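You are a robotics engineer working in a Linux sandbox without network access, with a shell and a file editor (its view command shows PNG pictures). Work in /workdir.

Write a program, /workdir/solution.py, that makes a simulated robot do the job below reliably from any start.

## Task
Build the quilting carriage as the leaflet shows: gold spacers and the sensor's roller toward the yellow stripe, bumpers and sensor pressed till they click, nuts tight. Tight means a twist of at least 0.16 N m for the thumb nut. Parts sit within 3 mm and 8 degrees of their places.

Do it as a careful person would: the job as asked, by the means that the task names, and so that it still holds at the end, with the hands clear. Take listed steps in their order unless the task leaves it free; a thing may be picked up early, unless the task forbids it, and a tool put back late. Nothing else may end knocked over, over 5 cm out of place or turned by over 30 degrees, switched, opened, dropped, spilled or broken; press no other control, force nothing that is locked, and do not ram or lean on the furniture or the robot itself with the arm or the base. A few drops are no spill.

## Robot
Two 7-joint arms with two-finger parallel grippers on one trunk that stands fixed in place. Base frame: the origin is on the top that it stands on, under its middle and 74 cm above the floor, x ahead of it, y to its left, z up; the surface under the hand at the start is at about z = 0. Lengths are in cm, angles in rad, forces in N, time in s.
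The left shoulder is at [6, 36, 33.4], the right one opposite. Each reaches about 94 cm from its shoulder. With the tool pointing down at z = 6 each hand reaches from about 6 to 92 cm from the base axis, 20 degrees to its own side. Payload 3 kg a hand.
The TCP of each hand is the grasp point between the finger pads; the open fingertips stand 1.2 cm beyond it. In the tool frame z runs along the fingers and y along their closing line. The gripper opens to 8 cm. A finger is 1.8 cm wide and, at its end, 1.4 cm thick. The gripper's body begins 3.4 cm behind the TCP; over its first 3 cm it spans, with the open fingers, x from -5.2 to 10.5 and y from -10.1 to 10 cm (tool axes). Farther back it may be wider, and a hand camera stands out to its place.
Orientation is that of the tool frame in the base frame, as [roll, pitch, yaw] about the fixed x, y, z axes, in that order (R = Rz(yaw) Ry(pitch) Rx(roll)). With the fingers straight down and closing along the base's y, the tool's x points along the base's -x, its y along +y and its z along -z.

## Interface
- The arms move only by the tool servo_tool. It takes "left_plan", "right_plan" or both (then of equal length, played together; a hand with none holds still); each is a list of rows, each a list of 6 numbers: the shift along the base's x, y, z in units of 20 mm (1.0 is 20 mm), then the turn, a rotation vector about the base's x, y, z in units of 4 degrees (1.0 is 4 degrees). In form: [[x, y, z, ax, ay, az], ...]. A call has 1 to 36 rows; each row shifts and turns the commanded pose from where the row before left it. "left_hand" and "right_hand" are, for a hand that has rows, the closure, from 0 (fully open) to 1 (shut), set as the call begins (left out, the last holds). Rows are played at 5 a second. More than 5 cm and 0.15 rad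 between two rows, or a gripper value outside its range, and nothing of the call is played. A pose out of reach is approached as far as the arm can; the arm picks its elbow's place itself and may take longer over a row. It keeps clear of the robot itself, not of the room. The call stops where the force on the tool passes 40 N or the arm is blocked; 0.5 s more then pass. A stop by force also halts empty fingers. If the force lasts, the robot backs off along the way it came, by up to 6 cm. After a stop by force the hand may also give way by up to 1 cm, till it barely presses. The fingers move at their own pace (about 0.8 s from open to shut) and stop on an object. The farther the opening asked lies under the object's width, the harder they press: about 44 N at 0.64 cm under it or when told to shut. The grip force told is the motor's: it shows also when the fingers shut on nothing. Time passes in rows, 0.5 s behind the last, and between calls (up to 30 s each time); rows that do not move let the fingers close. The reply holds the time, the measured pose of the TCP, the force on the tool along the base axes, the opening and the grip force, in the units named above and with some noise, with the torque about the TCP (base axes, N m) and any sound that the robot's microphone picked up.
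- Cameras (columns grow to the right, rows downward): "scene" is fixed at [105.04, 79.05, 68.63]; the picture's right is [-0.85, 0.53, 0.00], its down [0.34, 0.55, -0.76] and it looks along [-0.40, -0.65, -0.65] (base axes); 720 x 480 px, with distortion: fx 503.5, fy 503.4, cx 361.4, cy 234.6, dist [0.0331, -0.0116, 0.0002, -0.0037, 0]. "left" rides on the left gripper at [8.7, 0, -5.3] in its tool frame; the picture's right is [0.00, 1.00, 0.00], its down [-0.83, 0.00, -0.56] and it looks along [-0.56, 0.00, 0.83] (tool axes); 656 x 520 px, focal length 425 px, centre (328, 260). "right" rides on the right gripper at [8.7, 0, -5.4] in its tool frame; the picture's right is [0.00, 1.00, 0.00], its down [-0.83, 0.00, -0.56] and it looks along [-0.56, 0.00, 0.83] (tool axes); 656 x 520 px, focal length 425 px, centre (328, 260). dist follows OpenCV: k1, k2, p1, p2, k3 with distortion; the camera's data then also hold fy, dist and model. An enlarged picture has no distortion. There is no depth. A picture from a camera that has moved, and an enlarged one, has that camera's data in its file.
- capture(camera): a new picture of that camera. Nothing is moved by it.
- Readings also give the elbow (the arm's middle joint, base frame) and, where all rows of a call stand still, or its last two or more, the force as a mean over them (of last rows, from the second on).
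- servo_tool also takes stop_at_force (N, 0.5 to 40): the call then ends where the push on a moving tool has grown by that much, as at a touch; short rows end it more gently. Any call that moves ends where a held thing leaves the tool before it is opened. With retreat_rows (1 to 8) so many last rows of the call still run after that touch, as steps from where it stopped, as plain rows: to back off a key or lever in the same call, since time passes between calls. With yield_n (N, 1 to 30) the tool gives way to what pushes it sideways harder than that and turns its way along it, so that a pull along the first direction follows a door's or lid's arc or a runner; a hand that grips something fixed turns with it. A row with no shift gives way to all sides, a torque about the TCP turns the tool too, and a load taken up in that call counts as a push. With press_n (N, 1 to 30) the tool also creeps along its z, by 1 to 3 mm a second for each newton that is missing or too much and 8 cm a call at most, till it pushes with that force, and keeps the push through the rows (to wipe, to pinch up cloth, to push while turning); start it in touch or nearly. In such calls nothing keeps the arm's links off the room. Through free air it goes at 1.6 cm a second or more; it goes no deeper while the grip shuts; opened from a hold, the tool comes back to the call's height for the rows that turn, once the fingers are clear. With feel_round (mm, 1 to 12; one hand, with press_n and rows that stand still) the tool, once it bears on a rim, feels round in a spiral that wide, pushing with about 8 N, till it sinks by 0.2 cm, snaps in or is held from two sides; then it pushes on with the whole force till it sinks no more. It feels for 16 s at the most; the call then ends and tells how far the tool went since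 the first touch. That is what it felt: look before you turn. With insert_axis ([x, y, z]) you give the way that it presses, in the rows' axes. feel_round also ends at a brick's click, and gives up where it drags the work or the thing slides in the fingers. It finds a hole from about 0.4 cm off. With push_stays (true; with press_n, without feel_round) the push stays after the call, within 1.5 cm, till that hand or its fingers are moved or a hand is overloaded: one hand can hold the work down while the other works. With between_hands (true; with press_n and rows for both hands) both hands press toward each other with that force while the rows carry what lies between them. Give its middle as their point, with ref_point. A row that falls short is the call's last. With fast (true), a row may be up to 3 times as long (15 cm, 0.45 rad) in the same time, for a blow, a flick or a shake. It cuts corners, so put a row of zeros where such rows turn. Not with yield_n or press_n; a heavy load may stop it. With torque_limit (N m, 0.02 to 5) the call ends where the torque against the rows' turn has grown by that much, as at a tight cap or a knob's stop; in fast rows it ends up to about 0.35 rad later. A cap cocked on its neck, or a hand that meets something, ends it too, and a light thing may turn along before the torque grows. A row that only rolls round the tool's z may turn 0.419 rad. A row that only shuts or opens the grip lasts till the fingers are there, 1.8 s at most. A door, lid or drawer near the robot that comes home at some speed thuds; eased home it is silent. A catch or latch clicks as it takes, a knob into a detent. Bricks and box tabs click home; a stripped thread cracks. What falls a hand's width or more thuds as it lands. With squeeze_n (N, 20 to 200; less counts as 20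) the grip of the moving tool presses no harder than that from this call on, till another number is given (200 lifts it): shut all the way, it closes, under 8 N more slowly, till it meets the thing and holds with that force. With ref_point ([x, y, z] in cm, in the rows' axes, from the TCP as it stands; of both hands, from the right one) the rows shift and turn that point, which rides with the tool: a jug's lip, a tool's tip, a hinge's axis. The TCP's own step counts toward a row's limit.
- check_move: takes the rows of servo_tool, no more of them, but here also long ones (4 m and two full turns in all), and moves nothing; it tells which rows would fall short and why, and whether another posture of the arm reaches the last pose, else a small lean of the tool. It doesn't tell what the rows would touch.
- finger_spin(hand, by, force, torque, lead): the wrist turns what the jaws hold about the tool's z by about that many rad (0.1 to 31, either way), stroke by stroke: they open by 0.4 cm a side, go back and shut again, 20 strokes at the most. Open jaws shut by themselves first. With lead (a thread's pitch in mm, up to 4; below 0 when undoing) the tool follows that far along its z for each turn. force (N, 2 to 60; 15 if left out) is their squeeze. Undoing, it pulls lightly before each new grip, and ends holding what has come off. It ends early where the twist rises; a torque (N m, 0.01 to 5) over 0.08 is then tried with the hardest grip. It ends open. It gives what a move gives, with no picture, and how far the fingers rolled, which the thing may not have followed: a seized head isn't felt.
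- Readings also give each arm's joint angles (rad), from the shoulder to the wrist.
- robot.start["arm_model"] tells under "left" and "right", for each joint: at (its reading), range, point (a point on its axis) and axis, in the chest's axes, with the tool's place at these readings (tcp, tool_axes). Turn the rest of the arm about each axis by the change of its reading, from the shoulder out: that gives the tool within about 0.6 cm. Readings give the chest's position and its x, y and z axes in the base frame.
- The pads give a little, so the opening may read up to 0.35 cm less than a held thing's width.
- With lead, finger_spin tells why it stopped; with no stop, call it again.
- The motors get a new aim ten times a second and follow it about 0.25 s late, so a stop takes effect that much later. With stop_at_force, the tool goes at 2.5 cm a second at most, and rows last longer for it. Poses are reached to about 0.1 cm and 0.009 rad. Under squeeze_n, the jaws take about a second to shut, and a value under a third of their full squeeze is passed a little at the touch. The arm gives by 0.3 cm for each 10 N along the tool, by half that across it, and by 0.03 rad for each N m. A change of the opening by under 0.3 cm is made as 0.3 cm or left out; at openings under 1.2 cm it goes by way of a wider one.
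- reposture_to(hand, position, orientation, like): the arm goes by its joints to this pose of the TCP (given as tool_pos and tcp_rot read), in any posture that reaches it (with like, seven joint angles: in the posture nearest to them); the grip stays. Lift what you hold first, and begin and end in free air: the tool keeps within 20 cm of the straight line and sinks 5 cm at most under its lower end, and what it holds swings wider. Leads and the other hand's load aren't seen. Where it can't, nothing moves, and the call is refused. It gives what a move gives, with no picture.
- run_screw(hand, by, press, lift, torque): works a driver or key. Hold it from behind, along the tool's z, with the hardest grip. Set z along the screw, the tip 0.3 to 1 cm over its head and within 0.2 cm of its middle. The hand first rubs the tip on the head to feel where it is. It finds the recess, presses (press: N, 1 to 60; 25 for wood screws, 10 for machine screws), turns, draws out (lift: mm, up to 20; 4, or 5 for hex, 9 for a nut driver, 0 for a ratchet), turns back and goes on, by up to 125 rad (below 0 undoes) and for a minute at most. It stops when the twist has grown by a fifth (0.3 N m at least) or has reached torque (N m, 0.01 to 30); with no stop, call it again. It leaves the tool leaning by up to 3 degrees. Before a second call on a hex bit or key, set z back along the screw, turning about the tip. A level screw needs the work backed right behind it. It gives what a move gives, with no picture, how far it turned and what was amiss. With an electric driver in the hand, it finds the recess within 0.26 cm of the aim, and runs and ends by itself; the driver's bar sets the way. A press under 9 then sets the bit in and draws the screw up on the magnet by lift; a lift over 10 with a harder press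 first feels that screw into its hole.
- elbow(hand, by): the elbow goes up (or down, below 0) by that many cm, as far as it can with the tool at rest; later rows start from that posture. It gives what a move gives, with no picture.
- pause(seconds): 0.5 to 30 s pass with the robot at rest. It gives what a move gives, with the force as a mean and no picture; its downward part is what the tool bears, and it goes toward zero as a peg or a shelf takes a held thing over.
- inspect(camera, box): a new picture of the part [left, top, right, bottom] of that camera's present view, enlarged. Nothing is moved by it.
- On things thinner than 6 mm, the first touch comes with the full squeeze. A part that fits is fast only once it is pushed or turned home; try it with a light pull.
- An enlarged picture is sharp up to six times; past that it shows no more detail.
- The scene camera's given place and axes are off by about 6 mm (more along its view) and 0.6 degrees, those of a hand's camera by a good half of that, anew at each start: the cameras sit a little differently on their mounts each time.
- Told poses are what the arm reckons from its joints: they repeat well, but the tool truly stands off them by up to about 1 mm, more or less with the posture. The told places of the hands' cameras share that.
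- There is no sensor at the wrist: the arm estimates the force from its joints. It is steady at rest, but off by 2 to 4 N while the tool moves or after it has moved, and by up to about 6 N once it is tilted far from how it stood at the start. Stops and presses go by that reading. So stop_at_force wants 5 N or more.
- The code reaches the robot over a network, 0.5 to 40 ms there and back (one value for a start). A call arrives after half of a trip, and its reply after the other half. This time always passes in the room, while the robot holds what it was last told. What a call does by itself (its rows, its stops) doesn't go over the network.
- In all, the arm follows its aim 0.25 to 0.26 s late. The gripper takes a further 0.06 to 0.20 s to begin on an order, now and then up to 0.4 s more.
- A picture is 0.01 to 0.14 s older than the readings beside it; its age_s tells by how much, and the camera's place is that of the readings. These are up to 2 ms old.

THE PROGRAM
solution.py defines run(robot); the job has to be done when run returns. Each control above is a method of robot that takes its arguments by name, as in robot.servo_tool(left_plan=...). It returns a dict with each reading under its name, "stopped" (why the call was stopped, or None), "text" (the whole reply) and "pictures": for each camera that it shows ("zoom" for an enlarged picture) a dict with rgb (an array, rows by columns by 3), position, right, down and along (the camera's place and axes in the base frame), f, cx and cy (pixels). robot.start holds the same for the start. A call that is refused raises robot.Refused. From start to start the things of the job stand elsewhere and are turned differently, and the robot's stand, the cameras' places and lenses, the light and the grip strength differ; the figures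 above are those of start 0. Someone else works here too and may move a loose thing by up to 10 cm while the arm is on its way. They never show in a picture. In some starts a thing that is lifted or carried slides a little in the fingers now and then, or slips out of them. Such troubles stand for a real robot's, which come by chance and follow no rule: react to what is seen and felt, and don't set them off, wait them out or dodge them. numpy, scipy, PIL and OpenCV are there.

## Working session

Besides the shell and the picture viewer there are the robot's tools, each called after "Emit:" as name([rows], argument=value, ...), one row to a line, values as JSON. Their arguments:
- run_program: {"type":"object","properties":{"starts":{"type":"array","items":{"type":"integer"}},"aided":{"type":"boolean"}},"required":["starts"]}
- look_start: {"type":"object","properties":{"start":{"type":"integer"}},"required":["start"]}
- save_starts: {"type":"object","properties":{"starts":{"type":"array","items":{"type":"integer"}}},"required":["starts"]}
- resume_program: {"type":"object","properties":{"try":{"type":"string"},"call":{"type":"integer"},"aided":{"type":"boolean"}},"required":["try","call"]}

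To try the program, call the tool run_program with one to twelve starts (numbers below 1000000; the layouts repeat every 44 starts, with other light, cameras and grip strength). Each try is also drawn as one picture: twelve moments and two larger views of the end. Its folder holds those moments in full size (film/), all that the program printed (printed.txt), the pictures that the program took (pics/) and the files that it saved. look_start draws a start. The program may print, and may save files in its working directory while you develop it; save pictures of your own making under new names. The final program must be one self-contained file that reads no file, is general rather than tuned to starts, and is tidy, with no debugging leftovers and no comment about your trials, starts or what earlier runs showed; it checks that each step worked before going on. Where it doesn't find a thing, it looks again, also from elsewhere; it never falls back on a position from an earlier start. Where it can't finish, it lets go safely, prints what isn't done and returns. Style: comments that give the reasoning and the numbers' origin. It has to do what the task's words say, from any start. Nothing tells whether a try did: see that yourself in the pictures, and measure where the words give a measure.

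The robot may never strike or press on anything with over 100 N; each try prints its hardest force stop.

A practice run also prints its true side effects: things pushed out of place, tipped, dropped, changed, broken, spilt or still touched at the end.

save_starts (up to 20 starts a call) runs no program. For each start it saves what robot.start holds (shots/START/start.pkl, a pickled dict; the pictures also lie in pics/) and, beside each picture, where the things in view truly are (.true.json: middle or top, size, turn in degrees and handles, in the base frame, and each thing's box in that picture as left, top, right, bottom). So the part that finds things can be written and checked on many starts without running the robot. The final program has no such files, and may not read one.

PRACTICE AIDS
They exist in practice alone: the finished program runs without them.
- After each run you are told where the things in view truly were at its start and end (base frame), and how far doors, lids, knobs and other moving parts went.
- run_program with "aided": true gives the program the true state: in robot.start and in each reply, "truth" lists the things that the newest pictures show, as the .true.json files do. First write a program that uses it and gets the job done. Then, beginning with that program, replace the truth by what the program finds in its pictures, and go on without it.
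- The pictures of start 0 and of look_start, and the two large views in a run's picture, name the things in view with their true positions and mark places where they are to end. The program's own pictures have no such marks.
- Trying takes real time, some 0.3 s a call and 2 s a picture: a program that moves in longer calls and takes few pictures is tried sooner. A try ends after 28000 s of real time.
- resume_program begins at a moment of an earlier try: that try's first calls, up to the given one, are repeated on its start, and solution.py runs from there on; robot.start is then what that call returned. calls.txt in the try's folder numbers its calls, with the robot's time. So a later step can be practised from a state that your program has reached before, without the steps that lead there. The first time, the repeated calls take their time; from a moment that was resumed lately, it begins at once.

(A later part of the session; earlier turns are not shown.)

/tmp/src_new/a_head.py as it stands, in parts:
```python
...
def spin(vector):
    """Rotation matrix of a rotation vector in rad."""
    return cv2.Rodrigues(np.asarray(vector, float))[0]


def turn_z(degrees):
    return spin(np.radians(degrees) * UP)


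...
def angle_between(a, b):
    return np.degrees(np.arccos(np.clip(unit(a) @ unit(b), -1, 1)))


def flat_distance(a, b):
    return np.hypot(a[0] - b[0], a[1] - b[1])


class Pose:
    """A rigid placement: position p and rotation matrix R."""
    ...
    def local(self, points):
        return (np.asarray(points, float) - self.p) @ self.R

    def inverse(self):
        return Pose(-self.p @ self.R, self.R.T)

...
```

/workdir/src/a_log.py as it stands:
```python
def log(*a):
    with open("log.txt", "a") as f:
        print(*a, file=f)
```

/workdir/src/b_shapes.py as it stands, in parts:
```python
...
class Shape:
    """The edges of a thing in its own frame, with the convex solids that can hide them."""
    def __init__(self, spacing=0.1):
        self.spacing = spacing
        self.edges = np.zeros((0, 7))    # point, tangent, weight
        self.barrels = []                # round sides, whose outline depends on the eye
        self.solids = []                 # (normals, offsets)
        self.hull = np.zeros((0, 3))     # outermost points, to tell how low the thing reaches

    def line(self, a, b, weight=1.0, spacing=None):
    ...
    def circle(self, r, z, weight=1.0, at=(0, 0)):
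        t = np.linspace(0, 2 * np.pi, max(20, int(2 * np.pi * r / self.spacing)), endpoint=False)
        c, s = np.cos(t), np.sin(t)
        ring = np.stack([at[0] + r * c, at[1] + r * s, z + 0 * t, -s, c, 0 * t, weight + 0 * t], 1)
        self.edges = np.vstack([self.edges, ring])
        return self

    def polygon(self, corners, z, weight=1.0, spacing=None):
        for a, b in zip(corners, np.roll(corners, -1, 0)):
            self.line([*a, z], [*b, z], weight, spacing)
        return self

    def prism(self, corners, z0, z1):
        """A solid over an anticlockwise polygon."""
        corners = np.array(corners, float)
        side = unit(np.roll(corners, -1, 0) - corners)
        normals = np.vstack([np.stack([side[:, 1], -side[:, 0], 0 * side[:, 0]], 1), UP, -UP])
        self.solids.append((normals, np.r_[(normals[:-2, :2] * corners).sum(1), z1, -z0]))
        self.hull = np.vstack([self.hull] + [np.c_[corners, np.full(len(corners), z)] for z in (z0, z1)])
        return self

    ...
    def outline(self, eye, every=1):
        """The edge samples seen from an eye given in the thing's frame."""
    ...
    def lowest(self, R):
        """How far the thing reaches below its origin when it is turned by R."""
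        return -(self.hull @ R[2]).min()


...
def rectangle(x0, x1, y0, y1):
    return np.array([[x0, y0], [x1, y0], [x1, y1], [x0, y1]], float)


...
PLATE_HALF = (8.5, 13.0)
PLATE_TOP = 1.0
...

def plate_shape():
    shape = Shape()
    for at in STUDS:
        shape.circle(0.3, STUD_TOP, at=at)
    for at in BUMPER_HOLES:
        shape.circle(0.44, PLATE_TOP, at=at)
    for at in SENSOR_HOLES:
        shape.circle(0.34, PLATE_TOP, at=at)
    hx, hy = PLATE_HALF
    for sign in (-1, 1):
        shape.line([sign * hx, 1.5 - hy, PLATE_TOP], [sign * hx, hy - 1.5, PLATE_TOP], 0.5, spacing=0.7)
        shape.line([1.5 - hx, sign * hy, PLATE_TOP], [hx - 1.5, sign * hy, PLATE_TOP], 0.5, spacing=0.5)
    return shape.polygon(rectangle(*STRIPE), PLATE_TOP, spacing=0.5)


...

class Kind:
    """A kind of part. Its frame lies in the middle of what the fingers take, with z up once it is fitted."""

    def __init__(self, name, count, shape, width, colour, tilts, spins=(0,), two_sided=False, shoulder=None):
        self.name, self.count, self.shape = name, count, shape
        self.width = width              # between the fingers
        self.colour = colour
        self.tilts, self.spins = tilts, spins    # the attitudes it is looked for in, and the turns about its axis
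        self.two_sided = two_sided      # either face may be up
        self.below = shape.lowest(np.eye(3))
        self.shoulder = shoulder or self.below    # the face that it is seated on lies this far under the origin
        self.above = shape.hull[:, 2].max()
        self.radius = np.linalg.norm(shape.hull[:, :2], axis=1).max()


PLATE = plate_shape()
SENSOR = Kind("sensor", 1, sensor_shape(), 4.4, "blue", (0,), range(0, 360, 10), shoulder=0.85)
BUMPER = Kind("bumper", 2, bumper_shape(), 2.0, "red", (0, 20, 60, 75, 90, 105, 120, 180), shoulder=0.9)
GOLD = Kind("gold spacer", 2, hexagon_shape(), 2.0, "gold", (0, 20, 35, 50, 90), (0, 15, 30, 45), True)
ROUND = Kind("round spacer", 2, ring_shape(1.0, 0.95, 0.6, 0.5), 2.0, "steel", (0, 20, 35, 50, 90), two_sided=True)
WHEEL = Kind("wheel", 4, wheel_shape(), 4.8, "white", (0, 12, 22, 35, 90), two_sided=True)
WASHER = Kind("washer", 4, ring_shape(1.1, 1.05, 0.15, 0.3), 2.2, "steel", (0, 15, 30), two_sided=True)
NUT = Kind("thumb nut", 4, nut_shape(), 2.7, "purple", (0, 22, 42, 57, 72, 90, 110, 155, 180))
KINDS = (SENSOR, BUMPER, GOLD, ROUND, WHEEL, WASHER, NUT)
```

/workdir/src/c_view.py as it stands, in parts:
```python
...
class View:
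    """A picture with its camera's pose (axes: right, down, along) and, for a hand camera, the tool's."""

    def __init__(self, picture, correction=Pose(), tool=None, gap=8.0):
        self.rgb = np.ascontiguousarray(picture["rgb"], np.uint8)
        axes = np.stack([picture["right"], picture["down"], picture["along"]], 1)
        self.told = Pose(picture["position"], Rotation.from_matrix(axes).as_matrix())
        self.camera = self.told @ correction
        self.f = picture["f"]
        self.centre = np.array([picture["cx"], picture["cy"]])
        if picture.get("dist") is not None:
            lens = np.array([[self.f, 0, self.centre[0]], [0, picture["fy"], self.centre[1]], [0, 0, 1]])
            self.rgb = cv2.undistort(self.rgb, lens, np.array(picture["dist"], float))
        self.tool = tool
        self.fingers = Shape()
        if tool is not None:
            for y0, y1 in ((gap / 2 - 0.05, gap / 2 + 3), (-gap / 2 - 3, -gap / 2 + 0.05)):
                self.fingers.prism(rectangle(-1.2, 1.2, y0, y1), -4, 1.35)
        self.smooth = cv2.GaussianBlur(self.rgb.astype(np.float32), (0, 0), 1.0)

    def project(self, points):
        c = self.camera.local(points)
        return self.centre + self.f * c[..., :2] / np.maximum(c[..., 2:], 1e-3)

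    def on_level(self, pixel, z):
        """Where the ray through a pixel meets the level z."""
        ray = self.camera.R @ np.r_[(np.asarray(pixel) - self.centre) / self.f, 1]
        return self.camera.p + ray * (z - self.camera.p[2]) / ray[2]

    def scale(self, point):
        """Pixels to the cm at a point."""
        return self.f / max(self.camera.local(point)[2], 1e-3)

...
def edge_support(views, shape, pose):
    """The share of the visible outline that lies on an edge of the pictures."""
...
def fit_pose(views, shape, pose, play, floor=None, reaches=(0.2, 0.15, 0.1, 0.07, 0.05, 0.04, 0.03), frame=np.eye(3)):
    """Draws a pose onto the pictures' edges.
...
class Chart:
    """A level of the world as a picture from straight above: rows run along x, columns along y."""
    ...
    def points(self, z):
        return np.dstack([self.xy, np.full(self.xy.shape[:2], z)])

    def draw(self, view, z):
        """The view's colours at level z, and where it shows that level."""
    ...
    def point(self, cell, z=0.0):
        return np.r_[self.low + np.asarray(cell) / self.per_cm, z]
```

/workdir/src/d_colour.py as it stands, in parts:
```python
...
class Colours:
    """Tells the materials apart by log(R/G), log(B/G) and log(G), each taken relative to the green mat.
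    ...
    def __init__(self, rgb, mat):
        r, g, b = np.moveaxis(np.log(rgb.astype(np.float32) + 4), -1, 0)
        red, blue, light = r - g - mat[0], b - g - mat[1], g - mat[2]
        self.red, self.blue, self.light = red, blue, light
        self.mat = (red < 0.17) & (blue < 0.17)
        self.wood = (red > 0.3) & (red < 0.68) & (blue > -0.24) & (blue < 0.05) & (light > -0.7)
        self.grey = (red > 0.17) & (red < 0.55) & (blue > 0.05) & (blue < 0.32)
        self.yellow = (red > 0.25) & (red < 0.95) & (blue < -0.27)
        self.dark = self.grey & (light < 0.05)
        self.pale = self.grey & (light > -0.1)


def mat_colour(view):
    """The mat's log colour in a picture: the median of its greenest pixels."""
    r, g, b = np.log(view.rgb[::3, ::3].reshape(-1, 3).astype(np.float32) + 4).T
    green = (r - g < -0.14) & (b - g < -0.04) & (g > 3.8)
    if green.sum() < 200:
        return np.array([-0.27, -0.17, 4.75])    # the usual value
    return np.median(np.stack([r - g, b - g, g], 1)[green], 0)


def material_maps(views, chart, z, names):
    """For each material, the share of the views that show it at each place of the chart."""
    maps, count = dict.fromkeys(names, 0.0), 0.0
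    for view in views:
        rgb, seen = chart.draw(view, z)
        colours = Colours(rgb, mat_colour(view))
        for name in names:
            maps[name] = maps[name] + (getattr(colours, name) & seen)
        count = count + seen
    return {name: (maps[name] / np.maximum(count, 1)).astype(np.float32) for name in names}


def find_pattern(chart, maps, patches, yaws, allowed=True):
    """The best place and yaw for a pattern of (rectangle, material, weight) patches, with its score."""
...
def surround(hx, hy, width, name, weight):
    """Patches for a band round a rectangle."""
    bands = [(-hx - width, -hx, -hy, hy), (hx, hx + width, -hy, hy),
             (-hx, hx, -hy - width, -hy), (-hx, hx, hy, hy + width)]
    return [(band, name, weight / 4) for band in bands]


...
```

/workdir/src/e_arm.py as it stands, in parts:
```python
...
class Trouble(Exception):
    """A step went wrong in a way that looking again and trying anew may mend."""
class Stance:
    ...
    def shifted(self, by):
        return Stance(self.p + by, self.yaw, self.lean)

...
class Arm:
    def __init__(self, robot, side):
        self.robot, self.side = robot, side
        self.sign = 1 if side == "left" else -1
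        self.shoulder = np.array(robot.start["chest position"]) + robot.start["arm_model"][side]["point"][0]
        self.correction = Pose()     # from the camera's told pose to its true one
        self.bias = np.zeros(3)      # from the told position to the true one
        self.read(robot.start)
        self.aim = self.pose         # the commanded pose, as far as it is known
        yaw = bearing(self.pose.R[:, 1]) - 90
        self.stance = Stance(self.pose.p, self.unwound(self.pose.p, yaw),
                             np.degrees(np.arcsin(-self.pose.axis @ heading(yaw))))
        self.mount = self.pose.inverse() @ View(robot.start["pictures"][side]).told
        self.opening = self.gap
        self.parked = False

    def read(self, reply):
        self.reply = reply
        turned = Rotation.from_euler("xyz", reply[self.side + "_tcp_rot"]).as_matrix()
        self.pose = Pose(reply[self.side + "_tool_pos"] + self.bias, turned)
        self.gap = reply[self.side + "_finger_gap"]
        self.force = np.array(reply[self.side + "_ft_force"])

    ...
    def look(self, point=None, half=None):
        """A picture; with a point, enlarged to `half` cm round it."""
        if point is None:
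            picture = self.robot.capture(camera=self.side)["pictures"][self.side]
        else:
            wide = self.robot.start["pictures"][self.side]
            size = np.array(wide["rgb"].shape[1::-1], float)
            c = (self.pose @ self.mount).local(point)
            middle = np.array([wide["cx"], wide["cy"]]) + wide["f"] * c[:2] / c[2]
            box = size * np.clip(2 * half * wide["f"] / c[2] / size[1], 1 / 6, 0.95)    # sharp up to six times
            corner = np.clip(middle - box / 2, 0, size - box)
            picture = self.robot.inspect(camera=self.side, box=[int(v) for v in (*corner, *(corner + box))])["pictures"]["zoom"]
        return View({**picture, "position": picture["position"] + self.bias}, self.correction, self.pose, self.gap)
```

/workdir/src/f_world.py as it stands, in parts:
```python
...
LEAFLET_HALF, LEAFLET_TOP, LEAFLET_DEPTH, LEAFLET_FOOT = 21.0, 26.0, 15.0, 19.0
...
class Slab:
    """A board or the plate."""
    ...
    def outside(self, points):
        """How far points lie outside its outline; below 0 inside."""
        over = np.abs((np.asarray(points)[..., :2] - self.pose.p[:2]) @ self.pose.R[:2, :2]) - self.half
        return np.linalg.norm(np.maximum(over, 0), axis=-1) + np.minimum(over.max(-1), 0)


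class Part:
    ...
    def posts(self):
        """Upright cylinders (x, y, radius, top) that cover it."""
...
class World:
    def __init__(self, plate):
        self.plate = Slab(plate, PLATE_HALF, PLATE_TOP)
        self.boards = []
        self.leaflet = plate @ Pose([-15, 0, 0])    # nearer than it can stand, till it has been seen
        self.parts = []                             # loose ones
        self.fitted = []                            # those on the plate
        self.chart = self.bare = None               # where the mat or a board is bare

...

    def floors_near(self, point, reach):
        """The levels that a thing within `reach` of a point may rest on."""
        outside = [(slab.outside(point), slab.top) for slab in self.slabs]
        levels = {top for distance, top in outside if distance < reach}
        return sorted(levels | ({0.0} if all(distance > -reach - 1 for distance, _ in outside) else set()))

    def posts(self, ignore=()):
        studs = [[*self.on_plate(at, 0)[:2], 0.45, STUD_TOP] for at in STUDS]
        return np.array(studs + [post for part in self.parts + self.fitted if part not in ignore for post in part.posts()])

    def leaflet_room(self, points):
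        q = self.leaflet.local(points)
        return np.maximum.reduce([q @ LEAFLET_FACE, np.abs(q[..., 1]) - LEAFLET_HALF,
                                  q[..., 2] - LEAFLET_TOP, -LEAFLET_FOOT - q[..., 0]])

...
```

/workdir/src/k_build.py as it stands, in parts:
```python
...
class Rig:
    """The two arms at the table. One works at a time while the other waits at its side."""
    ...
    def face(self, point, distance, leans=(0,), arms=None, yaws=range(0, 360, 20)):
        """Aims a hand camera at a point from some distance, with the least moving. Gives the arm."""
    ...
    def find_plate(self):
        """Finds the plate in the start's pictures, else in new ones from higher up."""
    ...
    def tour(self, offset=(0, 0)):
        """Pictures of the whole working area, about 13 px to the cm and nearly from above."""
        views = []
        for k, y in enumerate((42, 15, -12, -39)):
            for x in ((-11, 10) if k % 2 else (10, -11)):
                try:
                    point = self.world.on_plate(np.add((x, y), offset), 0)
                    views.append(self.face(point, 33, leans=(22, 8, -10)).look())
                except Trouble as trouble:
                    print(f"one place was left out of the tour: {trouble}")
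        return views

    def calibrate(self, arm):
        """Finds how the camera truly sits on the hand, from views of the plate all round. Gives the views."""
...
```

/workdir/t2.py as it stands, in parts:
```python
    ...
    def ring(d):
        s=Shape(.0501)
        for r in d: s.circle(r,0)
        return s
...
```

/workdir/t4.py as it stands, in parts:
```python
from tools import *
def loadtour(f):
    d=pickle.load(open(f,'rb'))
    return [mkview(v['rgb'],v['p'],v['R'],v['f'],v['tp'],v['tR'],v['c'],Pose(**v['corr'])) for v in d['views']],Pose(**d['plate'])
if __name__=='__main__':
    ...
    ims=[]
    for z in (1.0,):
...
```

View /workdir/pics/m.png

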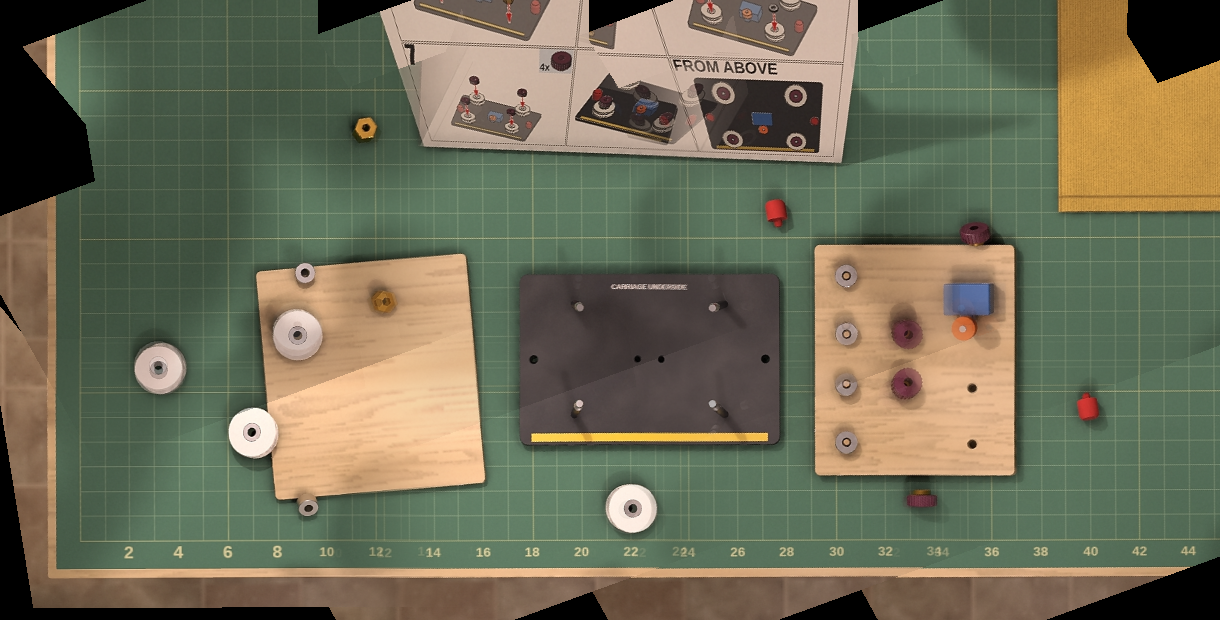

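```bash
cd /workdir && python3 - <<'E'
s=open('src/d_colour.py').read()
s=s.replace('''        self.pale = self.grey & (light > -0.1)
''','''        self.pale = self.grey & (light > -0.1)
        self.ground = self.mat | self.wood
        self.white = self.grey & (light > 0.1)
        self.steel = self.grey
        self.gold = self.yellow
        self.crimson = (red > 1.2) & (blue > -0.3) & (blue < 0.42)
        self.purple = (red > 0.58) & (red < 1.45) & (blue > 0.27) & (blue > 0.33 * red)
        self.azure = (blue > 0.42) & (red < 0.35)
''')
s=s.replace("        self.red, self.blue, self.light = red, blue, light\n","")
s=s.replace('''    """For each material, the share of the views that show it at each place of the chart."""
    maps, count = dict.fromkeys(names, 0.0), 0.0
    for view in views:
        rgb, seen = chart.draw(view, z)
        colours = Colours(rgb, mat_colour(view))
        for name in names:
            maps[name] = maps[name] + (getattr(colours, name) & seen)
        count = count + seen
    return {name: (maps[name] / np.maximum(count, 1)).astype(np.float32) for name in names}
''','''    """For each material, the share of the views that show it at each place. Near and steep views count most."""
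    maps, total = dict.fromkeys(names, 0.0), 1e-9
    for view in views:
        rgb, seen = chart.draw(view, z)
        colours = Colours(rgb, mat_colour(view))
        ray = view.camera.p - chart.points(z)
        weight = seen * (30 * ray[..., 2] / (ray ** 2).sum(2)) ** 4
        for name in names:
            maps[name] = maps[name] + getattr(colours, name) * weight
        total = total + weight
    return {name: (maps[name] / total).astype(np.float32) for name in names}
''')
open('src/d_colour.py','w').write(s)
s=open('src/b_shapes.py').read()
s=s.replace('4.4, "blue"','4.4, "azure"').replace('2.0, "red"','2.0, "crimson"')
s=s.replace('''

def plate_shape():''','''
# The holder board carries the washers on pegs and has spare holes that take a bumper's stem.
HOLDER_HALF, HOLDER_TOP = (11.5, 10.0), 1.2
HOLDER_HOLES = np.array([[2.8, 5.7], [8.4, 5.7]])
PEGS, PEG_TOP = np.array([[-8.4, -6.9], [-2.8, -6.9], [2.8, -6.9], [8.4, -6.9]]), 2.0
TRAY_HALF, TRAY_TOP = (11.5, 10.5), 0.8


def board_shape(half, top, holes=()):
    shape = Shape(0.1).polygon(rectangle(-half[0], half[0], -half[1], half[1]), top, spacing=0.6)
    for at in holes:
        shape.circle(0.475, top, at=at)
    return shape


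def plate_shape():''')
s=s.replace('''PLATE = plate_shape()
''','''PLATE = plate_shape()
HOLDER = board_shape(HOLDER_HALF, HOLDER_TOP, HOLDER_HOLES)
TRAY = board_shape(TRAY_HALF, TRAY_TOP)
''')
open('src/b_shapes.py','w').write(s)
E
cat > src/g_survey.py <<'E'
# ---------------------------------------------------------------- finding things in wide pictures

def table_chart(world, per_cm):
    """A chart of the working area, which reaches about 27 cm ahead of the plate and 58 cm to its sides."""
    corners = world.plate.pose(np.c_[rectangle(-32, 28, -60, 58), np.zeros(4)])
    return Chart(corners.min(0), corners.max(0), per_cm)


def find_board(views, world, shape, half, top, side):
    """The wooden board on one side (+1 or -1) of the plate."""
    chart = table_chart(world, 2)
    maps = material_maps(views, chart, top, ("wood", "mat"))
    patches = [((-half[0], half[0], -half[1], half[1]), "wood", 1)]
    patches += surround(*half, 1.5, "wood", -0.7) + surround(*half, 1.5, "mat", 0.3)
    allowed = side * world.plate.pose.local(chart.points(0))[..., 1] > PLATE_HALF[1]
    score, pose = find_pattern(chart, maps, patches, world.plate.pose.yaw + np.arange(-44, 45, 2), allowed)
    if score < 0.6:
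        raise Trouble("a parts board is not to be seen")
    pose = fit_pose(views, shape, pose, (1, 1, 0.01, 0.01, 0.01, 3), reaches=(0.6, 0.5, 0.4, 0.3, 0.2, 0.15, 0.1))
    return Slab(pose, half, top)


def find_leaflet(views, world):
    """The leaflet's lower edge: paper behind it, and mat before it and at both ends."""
    chart = table_chart(world, 2)
    maps = material_maps(views, chart, 0, ("pale", "ground"))
    h = LEAFLET_HALF
    patches = [((-1.2, 0, -h, h), "pale", 1), ((-1.2, 0, -h, h), "ground", -1), ((0, 1.2, -h, h), "ground", 1),
               ((-1.2, 0, h, h + 3), "ground", 0.15), ((-1.2, 0, -h - 3, -h), "ground", 0.15)]
    behind = world.plate.pose.local(chart.points(0))
    allowed = (behind[..., 0] < -PLATE_HALF[0]) & (np.abs(behind[..., 1]) < 20)
    score, pose = find_pattern(chart, maps, patches, world.plate.pose.yaw + np.arange(-30, 30.1), allowed)
    log("leaflet", round(score, 2), pose.p, round(pose.yaw, 1))
    return pose if score > 1.0 else world.leaflet


def disc(per_cm, outer, inner=-1.0):
    """An averaging kernel over a disc or a ring."""
    n = int(outer * per_cm) + 1
    r = np.hypot(*np.mgrid[-n:n + 1, -n:n + 1]) / per_cm
    kernel = ((r <= outer) & (r > inner)).astype(np.float32)
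    return kernel / kernel.sum()


def find_spots(views, world):
    """For each colour, the places where a patch of it has a part's size: (score, point), the best first."""
    chart = table_chart(world, 5)
    radii = {"azure": 1.6, "crimson": 0.95, "gold": 1.0, "steel": 0.95, "white": 2.3, "purple": 1.2}
    levels, scores = (0.7, 1.4, 2.1), {colour: [] for colour in radii}

    def mean(image, *ring):
        return cv2.filter2D(image, -1, disc(chart.per_cm, *ring), borderType=cv2.BORDER_CONSTANT)

    for z in levels:
        maps = material_maps(views, chart, z, (*radii, "ground"))
        on_plate = world.plate.outside(chart.xy) < 0.1
        free = world.leaflet_room(chart.points(0)) > 0.3
        for colour, r in radii.items():
            own = maps[colour] * free
            if colour in ("steel", "gold"):    # the plate and its stripe have these colours too
                own = own * ~on_plate
            ground = mean(np.maximum(maps["ground"], on_plate), r + 1.6, r + 0.6)
            score = mean(own, r) - 1.5 * mean(own, r + 1.2, r + 0.5)
            scores[colour].append(score * np.clip(ground / 0.5, 0, 1) * free)
    spots = {}
    for colour, r in radii.items():
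        stack = np.array(scores[colour])
        best = stack.max(0)
        peaks = (best >= cv2.dilate(best, (disc(chart.per_cm, 1.5 * r) > 0).astype(np.uint8))) & (best > 0.1)
        found = sorted(((best[i, j], chart.point((i, j), levels[stack[:, i, j].argmax()])) for i, j in np.argwhere(peaks)),
                       key=lambda spot: -spot[0])
        spots[colour] = [spot for k, spot in enumerate(found) if all(flat_distance(spot[1], p) > r for _, p in found[:k])]
    return spots
E
cat > t5.py <<'E'
from t4 import *
import tools; tools.log=print
ims=[]
for f in sys.argv[1:]:
    V,pl=loadtour(f); w=World(pl); t=time.time()
    w.boards=[find_board(V,w,HOLDER,HOLDER_HALF,HOLDER_TOP,1),find_board(V,w,TRAY,TRAY_HALF,TRAY_TOP,-1)]
    print([(b.pose.p,round(b.pose.yaw,1),round(edge_support(V,s,b.pose),2)) for b,s in zip(w.boards,(HOLDER,TRAY))],time.time()-t)
    w.leaflet=find_leaflet(V,w); print(time.time()-t)
    S=find_spots(V,w); print(time.time()-t)
    for c in S: print(c,[(round(float(s),2),tuple(p.round(1).tolist())) for s,p in S[c]])
E
python3 t5.py runs/011_start25/tour.pkl runs/011_start42/tour.pkl
```

```text
[(array([55.983, 41.44 , -0.009]), np.float64(0.2), np.float64(0.81)), (array([ 57.656, -13.029,  -0.008]), np.float64(5.0), np.float64(0.78))] 0.5725851058959961
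leaflet 1.9 [34.953 12.703  0.   ] -2.6
0.9265611171722412
2.9853429794311523
azure [(0.65, (49.7, 46.9, 2.1))]
crimson [(1.0, (60.7, 58.7, 0.7)), (0.97, (41.1, 27.5, 0.7))]
gold [(1.0, (32.7, -13.5, 0.7)), (0.91, (50.3, -11.7, 1.4)), (0.36, (40.3, 56.7, 0.7)), (0.24, (68.9, 41.9, 1.4)), (0.18, (24.5, 56.7, 1.4)), (0.18, (40.5, 72.1, 2.1))]
steel [(0.91, (47.3, -19.7, 2.1)), (0.84, (53.3, 34.5, 2.1)), (0.82, (47.7, 34.3, 2.1)), (0.81, (64.5, 34.5, 2.1)), (0.81, (58.7, 34.5, 2.1)), (0.78, (70.7, -19.3, 1.4)), (0.42, (24.9, 35.1, 1.4)), (0.41, (26.3, -9.3, 2.1)), (0.37, (35.1, -2.7, 2.1)), (0.36, (34.9, -6.5, 2.1)), (0.36, (35.3, 1.9, 2.1)), (0.32, (29.7, 34.7, 0.7)), (0.31, (61.9, -24.3, 2.1)), (0.29, (64.9, -23.9, 1.4)), (0.29, (69.7, 11.7, 1.4)), (0.28, (36.1, 23.7, 2.1)), (0.28, (36.3, 28.3, 2.1)), (0.27, (35.7, 13.7, 2.1)), (0.27, (51.9, -21.3, 2.1)), (0.26, (56.7, -35.9, 0.7)), (0.26, (36.1, 19.3, 2.1)), (0.26, (58.7, -33.9, 1.4)), (0.26, (69.3, 13.7, 1.4)), (0.26, (63.3, -26.3, 2.1)), (0.25, (55.1, -20.3, 2.1)), (0.25, (55.1, -33.7, 1.4)), (0.25, (71.5, 14.7, 1.4)), (0.25, (35.7, 7.7, 2.1)), (0.25, (57.5, -32.5, 0.7)), (0.24, (35.5, 10.1, 2.1)), (0.22, (34.3, 34.3, 0.7)), (0.21, (36.7, 32.9, 2.1)), (0.14, (70.3, 42.9, 1.4)), (0.12, (48.5, 49.1, 2.1)), (0.12, (50.9, 49.1, 2.1)), (0.11, (70.3, 40.9, 2.1)), (0.1, (50.7, 45.1, 2.1)), (0.1, (64.3, 18.9, 1.4))]
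white [(0.97, (53.3, -20.3, 2.1)), (0.96, (63.3, -24.7, 1.4)), (0.96, (56.7, -33.9, 1.4)), (0.95, (70.9, 13.1, 1.4)), (0.37, (25.7, -9.9, 0.7)), (0.18, (46.7, 33.9, 0.7)), (0.18, (26.1, 35.5, 2.1)), (0.18, (46.3, -20.3, 0.7)), (0.18, (52.3, 34.1, 1.4)), (0.17, (63.3, 33.7, 0.7)), (0.15, (57.9, 33.5, 2.1)), (0.12, (34.9, -5.7, 2.1))]
purple [(0.81, (58.7, 40.1, 2.1)), (0.77, (53.3, 40.3, 2.1)), (0.71, (43.5, 47.5, 1.4)), (0.5, (70.1, 41.9, 1.4))]
[(array([61.933, 17.929,  0.002]), np.float64(-45.0), np.float64(0.38)), (array([ 22.533, -21.259,  -0.002]), np.float64(-44.7), np.float64(0.44))] 0.7687869071960449
leaflet 1.96 [28.781 14.799  0.   ] -45.3
1.2639238834381104
5.308512926101685
azure [(0.64, (61.7, 26.7, 2.1))]
crimson [(0.97, (74.7, 27.5, 0.7)), (0.96, (73.7, 7.9, 1.4))]
gold [(0.99, (40.9, -27.3, 0.7)), (0.76, (27.3, -13.3, 1.4)), (0.33, (61.7, 39.9, 0.7)), (0.32, (77.9, 55.1, 1.4)), (0.31, (62.7, 24.3, 2.1)), (0.3, (56.9, 45.1, 2.1))]
steel [(0.94, (33.9, -33.1, 2.1)), (0.93, (33.7, 7.9, 0.7)), (0.86, (62.9, 6.9, 2.1)), (0.85, (58.9, 11.1, 2.1)), (0.84, (50.9, 19.1, 2.1)), (0.84, (55.1, 14.9, 2.1)), (0.39, (43.7, 28.3, 2.1)), (0.35, (26.5, -23.1, 0.7)), (0.34, (10.3, 2.5, 2.1)), (0.3, (12.5, -23.5, 0.7)), (0.29, (38.1, 36.5, 0.7)), (0.29, (13.9, -21.3, 0.7)), (0.29, (29.7, -20.5, 1.4)), (0.28, (18.1, -7.7, 1.4)), (0.28, (8.7, -30.3, 0.7)), (0.27, (37.9, 22.7, 2.1)), (0.27, (15.7, -22.5, 1.4)), (0.26, (35.3, 20.1, 2.1)), (0.26, (29.7, -22.7, 1.4)), (0.26, (15.5, -10.5, 1.4)), (0.24, (-3.9, -2.1, 1.4)), (0.23, (40.1, 24.7, 2.1)), (0.23, (6.1, -27.1, 2.1)), (0.22, (4.1, 1.7, 0.7)), (0.19, (-3.5, 1.3, 1.4)), (0.19, (25.5, 10.3, 2.1)), (0.18, (-5.3, 1.9, 0.7)), (0.18, (-13.1, 3.5, 0.7)), (0.18, (21.3, 6.3, 2.1)), (0.16, (-6.9, -29.7, 1.4)), (0.15, (6.7, 4.7, 0.7)),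 (0.15, (17.7, 2.7, 2.1)), (0.15, (-7.1, 4.7, 0.7)), (0.15, (-10.1, 4.7, 0.7)), (0.13, (60.3, 24.1, 2.1)), (0.12, (73.1, 23.3, 0.7)), (0.12, (48.3, 12.3, 0.7)), (0.12, (63.9, 27.1, 2.1)), (0.11, (59.3, 25.9, 2.1)), (0.11, (59.1, 0.9, 2.1)), (0.11, (51.9, 26.1, 1.4)), (0.11, (44.3, -12.7, 2.1)), (0.1, (0.3, -4.7, 1.4))]
white [(0.94, (14.1, -22.9, 1.4)), (0.94, (16.5, -8.9, 1.4)), (0.91, (28.5, -21.5, 2.1)), (0.21, (7.1, -29.1, 2.1)), (0.19, (57.7, 11.1, 2.1)), (0.19, (62.1, 6.5, 0.7)), (0.19, (49.9, 18.9, 1.4)), (0.18, (53.9, 14.9, 0.7)), (0.14, (32.5, 8.1, 0.7)), (0.13, (9.3, 3.1, 2.1)), (0.11, (38.9, 35.5, 0.7)), (0.11, (42.3, 27.3, 2.1))]
purple [(0.92, (52.5, 27.5, 0.7)), (0.91, (71.9, 24.1, 1.4)), (0.83, (59.1, 19.1, 2.1)), (0.79, (62.9, 15.1, 2.1))]
```

```bash
cd /workdir && python3 - <<'E'
s=open('src/b_shapes.py').read()
a=s.index('class Kind:'); b=s.index('PLATE = plate_shape()')
s=s[:a]+'''class Kind:
    """A kind of part. Its frame lies in the middle of what the fingers take, with z up once it is fitted."""

    def __init__(self, name, count, shape, width, colour, tilts, period=0, two_sided=False, shoulder=None):
        self.name, self.count, self.shape, self.colour = name, count, shape, colour
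        self.width = width              # between the fingers
        self.tilts = tilts              # the attitudes that it is looked for in
        self.period = period            # the turn about its axis after which it looks the same; 0 if it is round
        self.two_sided = two_sided      # either face may be up
        self.below = shape.lowest(np.eye(3))
        self.shoulder = shoulder or self.below    # the face that it is seated on lies this far under the origin
        self.above = shape.hull[:, 2].max()
        self.radius = np.linalg.norm(shape.hull[:, :2], axis=1).max()

    def attitudes(self):
        for tilt in self.tilts:
            level = tilt % 180 == 0
            for azimuth in range(0, max(self.period, 1), 10) if level else range(0, 360, 15):
                for roll in (0, 15, 30, 45) if self.period == 60 and not level else (0,):
                    yield tilt, turn_z(azimuth) @ spin([0, np.radians(tilt), 0]) @ turn_z(roll)


'''+s[b:]
s=s.replace('(0,), range(0, 360, 10), shoulder=0.85)','(0, 27, -27), 360, shoulder=0.85)')
s=s.replace('(0, 15, 30, 45), True)','60, two_sided=True)')
s=s.replace('''        self.hull = np.zeros((0, 3))     # outermost points, to tell how low the thing reaches
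''','''        self.corners = []                # of each solid
        self.hull = np.zeros((0, 3))     # all of those together
''')
s=s.replace('''        self.hull = np.vstack([self.hull] + [np.c_[corners, np.full(len(corners), z)] for z in (z0, z1)])
''','''        self.corners.append(np.vstack([np.c_[corners, np.full(len(corners), z)] for z in (z0, z1)]))
        self.hull = np.vstack(self.corners)
''')
open('src/b_shapes.py','w').write(s)
E
cat > src/h_locate.py <<'E'
# ---------------------------------------------------------------- locating a part in close pictures

SEARCH_SCALE = 16    # px to the cm; attitudes 15 degrees apart move an edge by up to 2 px at this scale


def edge_channels(view, zoom):
    """The shrunk picture's edges, sorted into eight directions."""
    small = cv2.GaussianBlur(cv2.resize(view.smooth, None, fx=zoom, fy=zoom, interpolation=cv2.INTER_AREA), (0, 0), 0.5)
    dx, dy = (cv2.Sobel(small, -1, k, 1 - k) / 8 / (small.mean(2, keepdims=True) + 20) for k in (1, 0))
    xx, xy, yy = (dx * dx).sum(2), (dx * dy).sum(2), (dy * dy).sum(2)
    strength, direction = np.clip((np.sqrt(xx + yy) - 0.03) / 0.12, 0, 1), np.arctan2(2 * xy, xx - yy) / 2
    return [cv2.GaussianBlur(strength * np.cos(direction - k * np.pi / 8) ** 8, (0, 0), 0.7) for k in range(8)]


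def search(view, kind, near, floor, reach):
    """For each tilt of the kind, the poses near a point whose outlines match the picture best."""
    zoom = SEARCH_SCALE / view.scale(near)
    span, pad = int(reach * SEARCH_SCALE), int((reach + kind.radius + 3) * SEARCH_SCALE)
    channels = [np.pad(channel, pad) for channel in edge_channels(view, zoom)]
    found = []
    for tilt, R in kind.attitudes():
        pose = Pose(view.on_level(view.project(near), floor + kind.shape.lowest(R)), R)
        edges = kind.shape.outline(pose.local(view.camera.p), every=2)
        uv = view.project(pose(edges[:, :3]))
        along = view.project(pose(edges[:, :3] + 0.01 * edges[:, 3:6])) - uv
        bins = np.round(np.arctan2(-along[:, 0], along[:, 1]) / np.pi * 8).astype(int) % 8
        cells = np.round((uv + 0.5) * zoom - 0.5).astype(int) + pad - span
        cells = np.clip(cells, 0, np.array(channels[0].shape[::-1]) - 2 * span - 1)
        score = sum(w * channels[k][v:v + 2 * span + 1, u:u + 2 * span + 1] for (u, v), k, w in zip(cells, bins, edges[:, 6]))
        shift = (np.array(np.unravel_index(score.argmax(), score.shape))[::-1] - span) / zoom
        found.append((score.max() / edges[:, 6].sum(), tilt, Pose(view.on_level(view.project(pose.p) + shift, pose.p[2]), R)))
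    found.sort(key=lambda item: -item[0])
    best = []
    for score, tilt, pose in found:
        rivals = [other for t, other in best if t == tilt]
        if score > 0.6 * found[0][0] and len(rivals) < 2 and all(angle_between(pose.axis, o.axis) > 25 for o in rivals):
            best.append((tilt, pose))
    return [pose for _, pose in best[:6]] + [pose for tilt, pose in best[6:] if tilt == 0]


def coverage(views, shape, pose):
    """How well the silhouette covers what is neither mat nor wood, and leaves ground round it: -1 to 1."""
    scores = []
    for view in views:
        ground = Colours(view.smooth, view.mat).ground
        mask = np.zeros(ground.shape, np.uint8)
        for corners in shape.corners:
            cv2.fillConvexPoly(mask, cv2.convexHull(view.project(pose(corners)).round().astype(np.int32)), 1)
        rim = (cv2.distanceTransform(1 - mask, cv2.DIST_L2, 3) < 0.3 * view.scale(pose.p)) & (mask == 0)
        if rim.any() and mask.any():
            scores.append(ground[rim].mean() - ground[mask > 0].mean())
    return np.mean(scores) if scores else 0.0


def refine(views, kind, pose, floor):
    """Fits a rough pose that rests on a floor, level if it nearly is. Gives (score, pose)."""
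    view = views[-1]
    pose = Pose(view.on_level(view.project(pose.p), floor + kind.shape.lowest(pose.R)), pose.R)
    level = min(pose.tilt, 180 - pose.tilt) < 0.5
    pose = fit_pose(views, kind.shape, pose, (0.3, 0.3, 0.3, *([0.01 if level else 10] * 2), 10), floor)
    # Most parts lie level, so that attitude gets the benefit of the doubt.
    return edge_support(views, kind.shape, pose) + 0.5 * coverage(views, kind.shape, pose) + 0.04 * level, pose


def locate(views, kind, near, world, reach=1.6, earlier=None):
    """The best pose of a part near a point: (score, pose). The last view is searched, all are fitted."""
    floors = world.floors_near(near, reach + kind.radius, kind)
    middle = min(floors, key=lambda floor: abs(floor + kind.below - near[2]))
    poses = search(views[-1], kind, near, middle, reach) + ([] if earlier is None else [earlier])
    fits = [refine(views, kind, pose, floor) for pose in poses for floor in world.floors_near(pose.p, kind.radius, kind)]
    score, pose = max(fits, key=lambda fit: fit[0])
    if kind.two_sided and pose.tilt > 90:
        pose = pose @ Pose(R=np.diag([1.0, -1, -1]))
    return score, pose
E
python3 - <<'E'
s=open('/workdir/src/f_world.py').read()
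a=s.index('    def floors_near('); b=s.index('    def posts(self, ignore')
s=s[:a]+'''    def floors_near(self, point, reach, kind):
        """The levels that the lowest point of a part within `reach` of a point may rest on."""
        outside = [(slab.outside(point), slab.top) for slab in self.slabs]
        levels = {top for distance, top in outside if distance < reach}
        if all(distance > -reach for distance, _ in outside):
            levels.add(0.0)
        if kind is WASHER and any(flat_distance(point, peg) < reach for peg in self.pegs()):
            levels.add(PEG_TOP)
        if kind.shoulder < kind.below:    # its stem or pegs may stand in holes
            levels |= {top + kind.shoulder - kind.below for top in levels if top >= PLATE_TOP}
        return sorted(levels)

    def pegs(self):
        return [self.boards[0].pose([*at, PEG_TOP]) for at in PEGS] if self.boards else []

'''+s[b:]
s=s.replace('''        return np.array(studs + [post''','''        pegs = [[*peg[:2], 0.65, PEG_TOP + 0.3] for peg in self.pegs() if all(flat_distance(peg, part.pose.p) > 1 for part in ignore)]
        return np.array(studs + pegs + [post''')
s=s.replace("self.boards = []\n","self.boards = []                            # the holder board and the tray\n")
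open('/workdir/src/f_world.py','w').write(s)
s=open('/workdir/src/c_view.py').read()
s=s.replace('''        self.smooth = cv2.GaussianBlur(self.rgb.astype(np.float32), (0, 0), 1.0)
''','''        self.smooth = cv2.GaussianBlur(self.rgb.astype(np.float32), (0, 0), 1.0)
        self.mat = mat_colour(self.rgb) if mat is None else mat
''').replace("tool=None, gap=8.0):","tool=None, gap=8.0, mat=None):")
open('/workdir/src/c_view.py','w').write(s)
s=open('/workdir/src/d_colour.py').read()
s=s.replace("def mat_colour(view):","def mat_colour(rgb):").replace("np.log(view.rgb[::3, ::3]","np.log(rgb[::3, ::3]").replace("Colours(rgb, mat_colour(view))","Colours(rgb, view.mat)")
open('/workdir/src/d_colour.py','w').write(s)
s=open('/workdir/src/e_arm.py').read()
s=s.replace('''        return View({**picture, "position": picture["position"] + self.bias}, self.correction, self.pose, self.gap)''','''        return View({**picture, "position": picture["position"] + self.bias}, self.correction, self.pose, self.gap,
                    None if point is None else self.mat)''')
s=s.replace('''        self.opening = self.gap
''','''        self.mat = None              # the mat's colour in this camera, for close pictures that show none of it
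        self.opening = self.gap
''')
open('/workdir/src/e_arm.py','w').write(s)
s=open('/workdir/src/k_build.py').read()
s=s.replace('''        for view in views:
            view.camera = view.told.shifted(-error) @ arm.correction
''','''        arm.mat = np.median([view.mat for view in views], 0)
        for view in views:
            view.camera = view.told.shifted(-error) @ arm.correction
''')
s=s.replace('''views.append(self.face(point, 33, leans=(22, 8, -10)).look())''','''views.append(self.face(point, 33, leans=(22, 8, -10, 40, -25)).look())''')
open('/workdir/src/k_build.py','w').write(s)
E
cat > src/x_collect.py <<'E'


import time,pickle
def dump(v): return dict(rgb=v.rgb,p=v.told.p,R=v.told.R,f=v.f,tp=v.tool.p,tR=v.tool.R,c=v.centre,corr=(v.told.inverse()@v.camera).__dict__,mat=v.mat)
def run(robot):
    t0=time.time()
    rig=Rig(robot); rig.find_plate(); cal=[]
    for a in rig.arms[::-1]: cal+=rig.calibrate(a)
    log(time.time()-t0)
    views=rig.tour()
    log(time.time()-t0)
    w=rig.world; V=views
    pickle.dump(dict(views=[dump(v) for v in views],cal=[dump(v) for v in cal],plate=w.plate.pose.__dict__),open('tour.pkl','wb'))
    w.boards=[find_board(V,w,HOLDER,HOLDER_HALF,HOLDER_TOP,1),find_board(V,w,TRAY,TRAY_HALF,TRAY_TOP,-1)]
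    w.leaflet=find_leaflet(V,w)
    S=find_spots(V,w); out=[]
    todo=[]
    for c,n in dict(azure=1,crimson=2,gold=2,steel=6,white=4,purple=4).items():
        log(c,[round(float(s),2) for s,p in S[c][:n+2]])
        for s,p in S[c][:n]:
            k=[k for k in KINDS if k.colour==c][0]
            if c=='steel' and min(flat_distance(p,q) for q in w.pegs())<1.5: k=WASHER
            todo.append((k,p))
    for k,p in sorted(todo,key=lambda t:-w.plate.pose.local(t[1])[1]):
        if k is WASHER and w.boards[0].pose.local(p)[0]>-5: continue
        try:
            a=rig.face(p,19,(10,0,25,-15,45)); v1=a.look(p,k.radius+2)
            y=a.stance.yaw
            a=rig.face(p,14,(0,15,-15,35),[a],[y+d for d in (50,-50,90,-90,20,-20)]); v2=a.look(p,k.radius+1.5)
            out.append((k.name,p,dump(v1),dump(v2)))
        except Trouble as e: log(k.name,p,e)
    log(time.time()-t0)
    pickle.dump(dict(items=out,plate=w.plate.pose.__dict__,boards=[b.pose.__dict__ for b in w.boards],leaflet=w.leaflet.__dict__),open('close.pkl','wb'))
E
./build.sh src/x_collect.py
```

```text
(no output)
```

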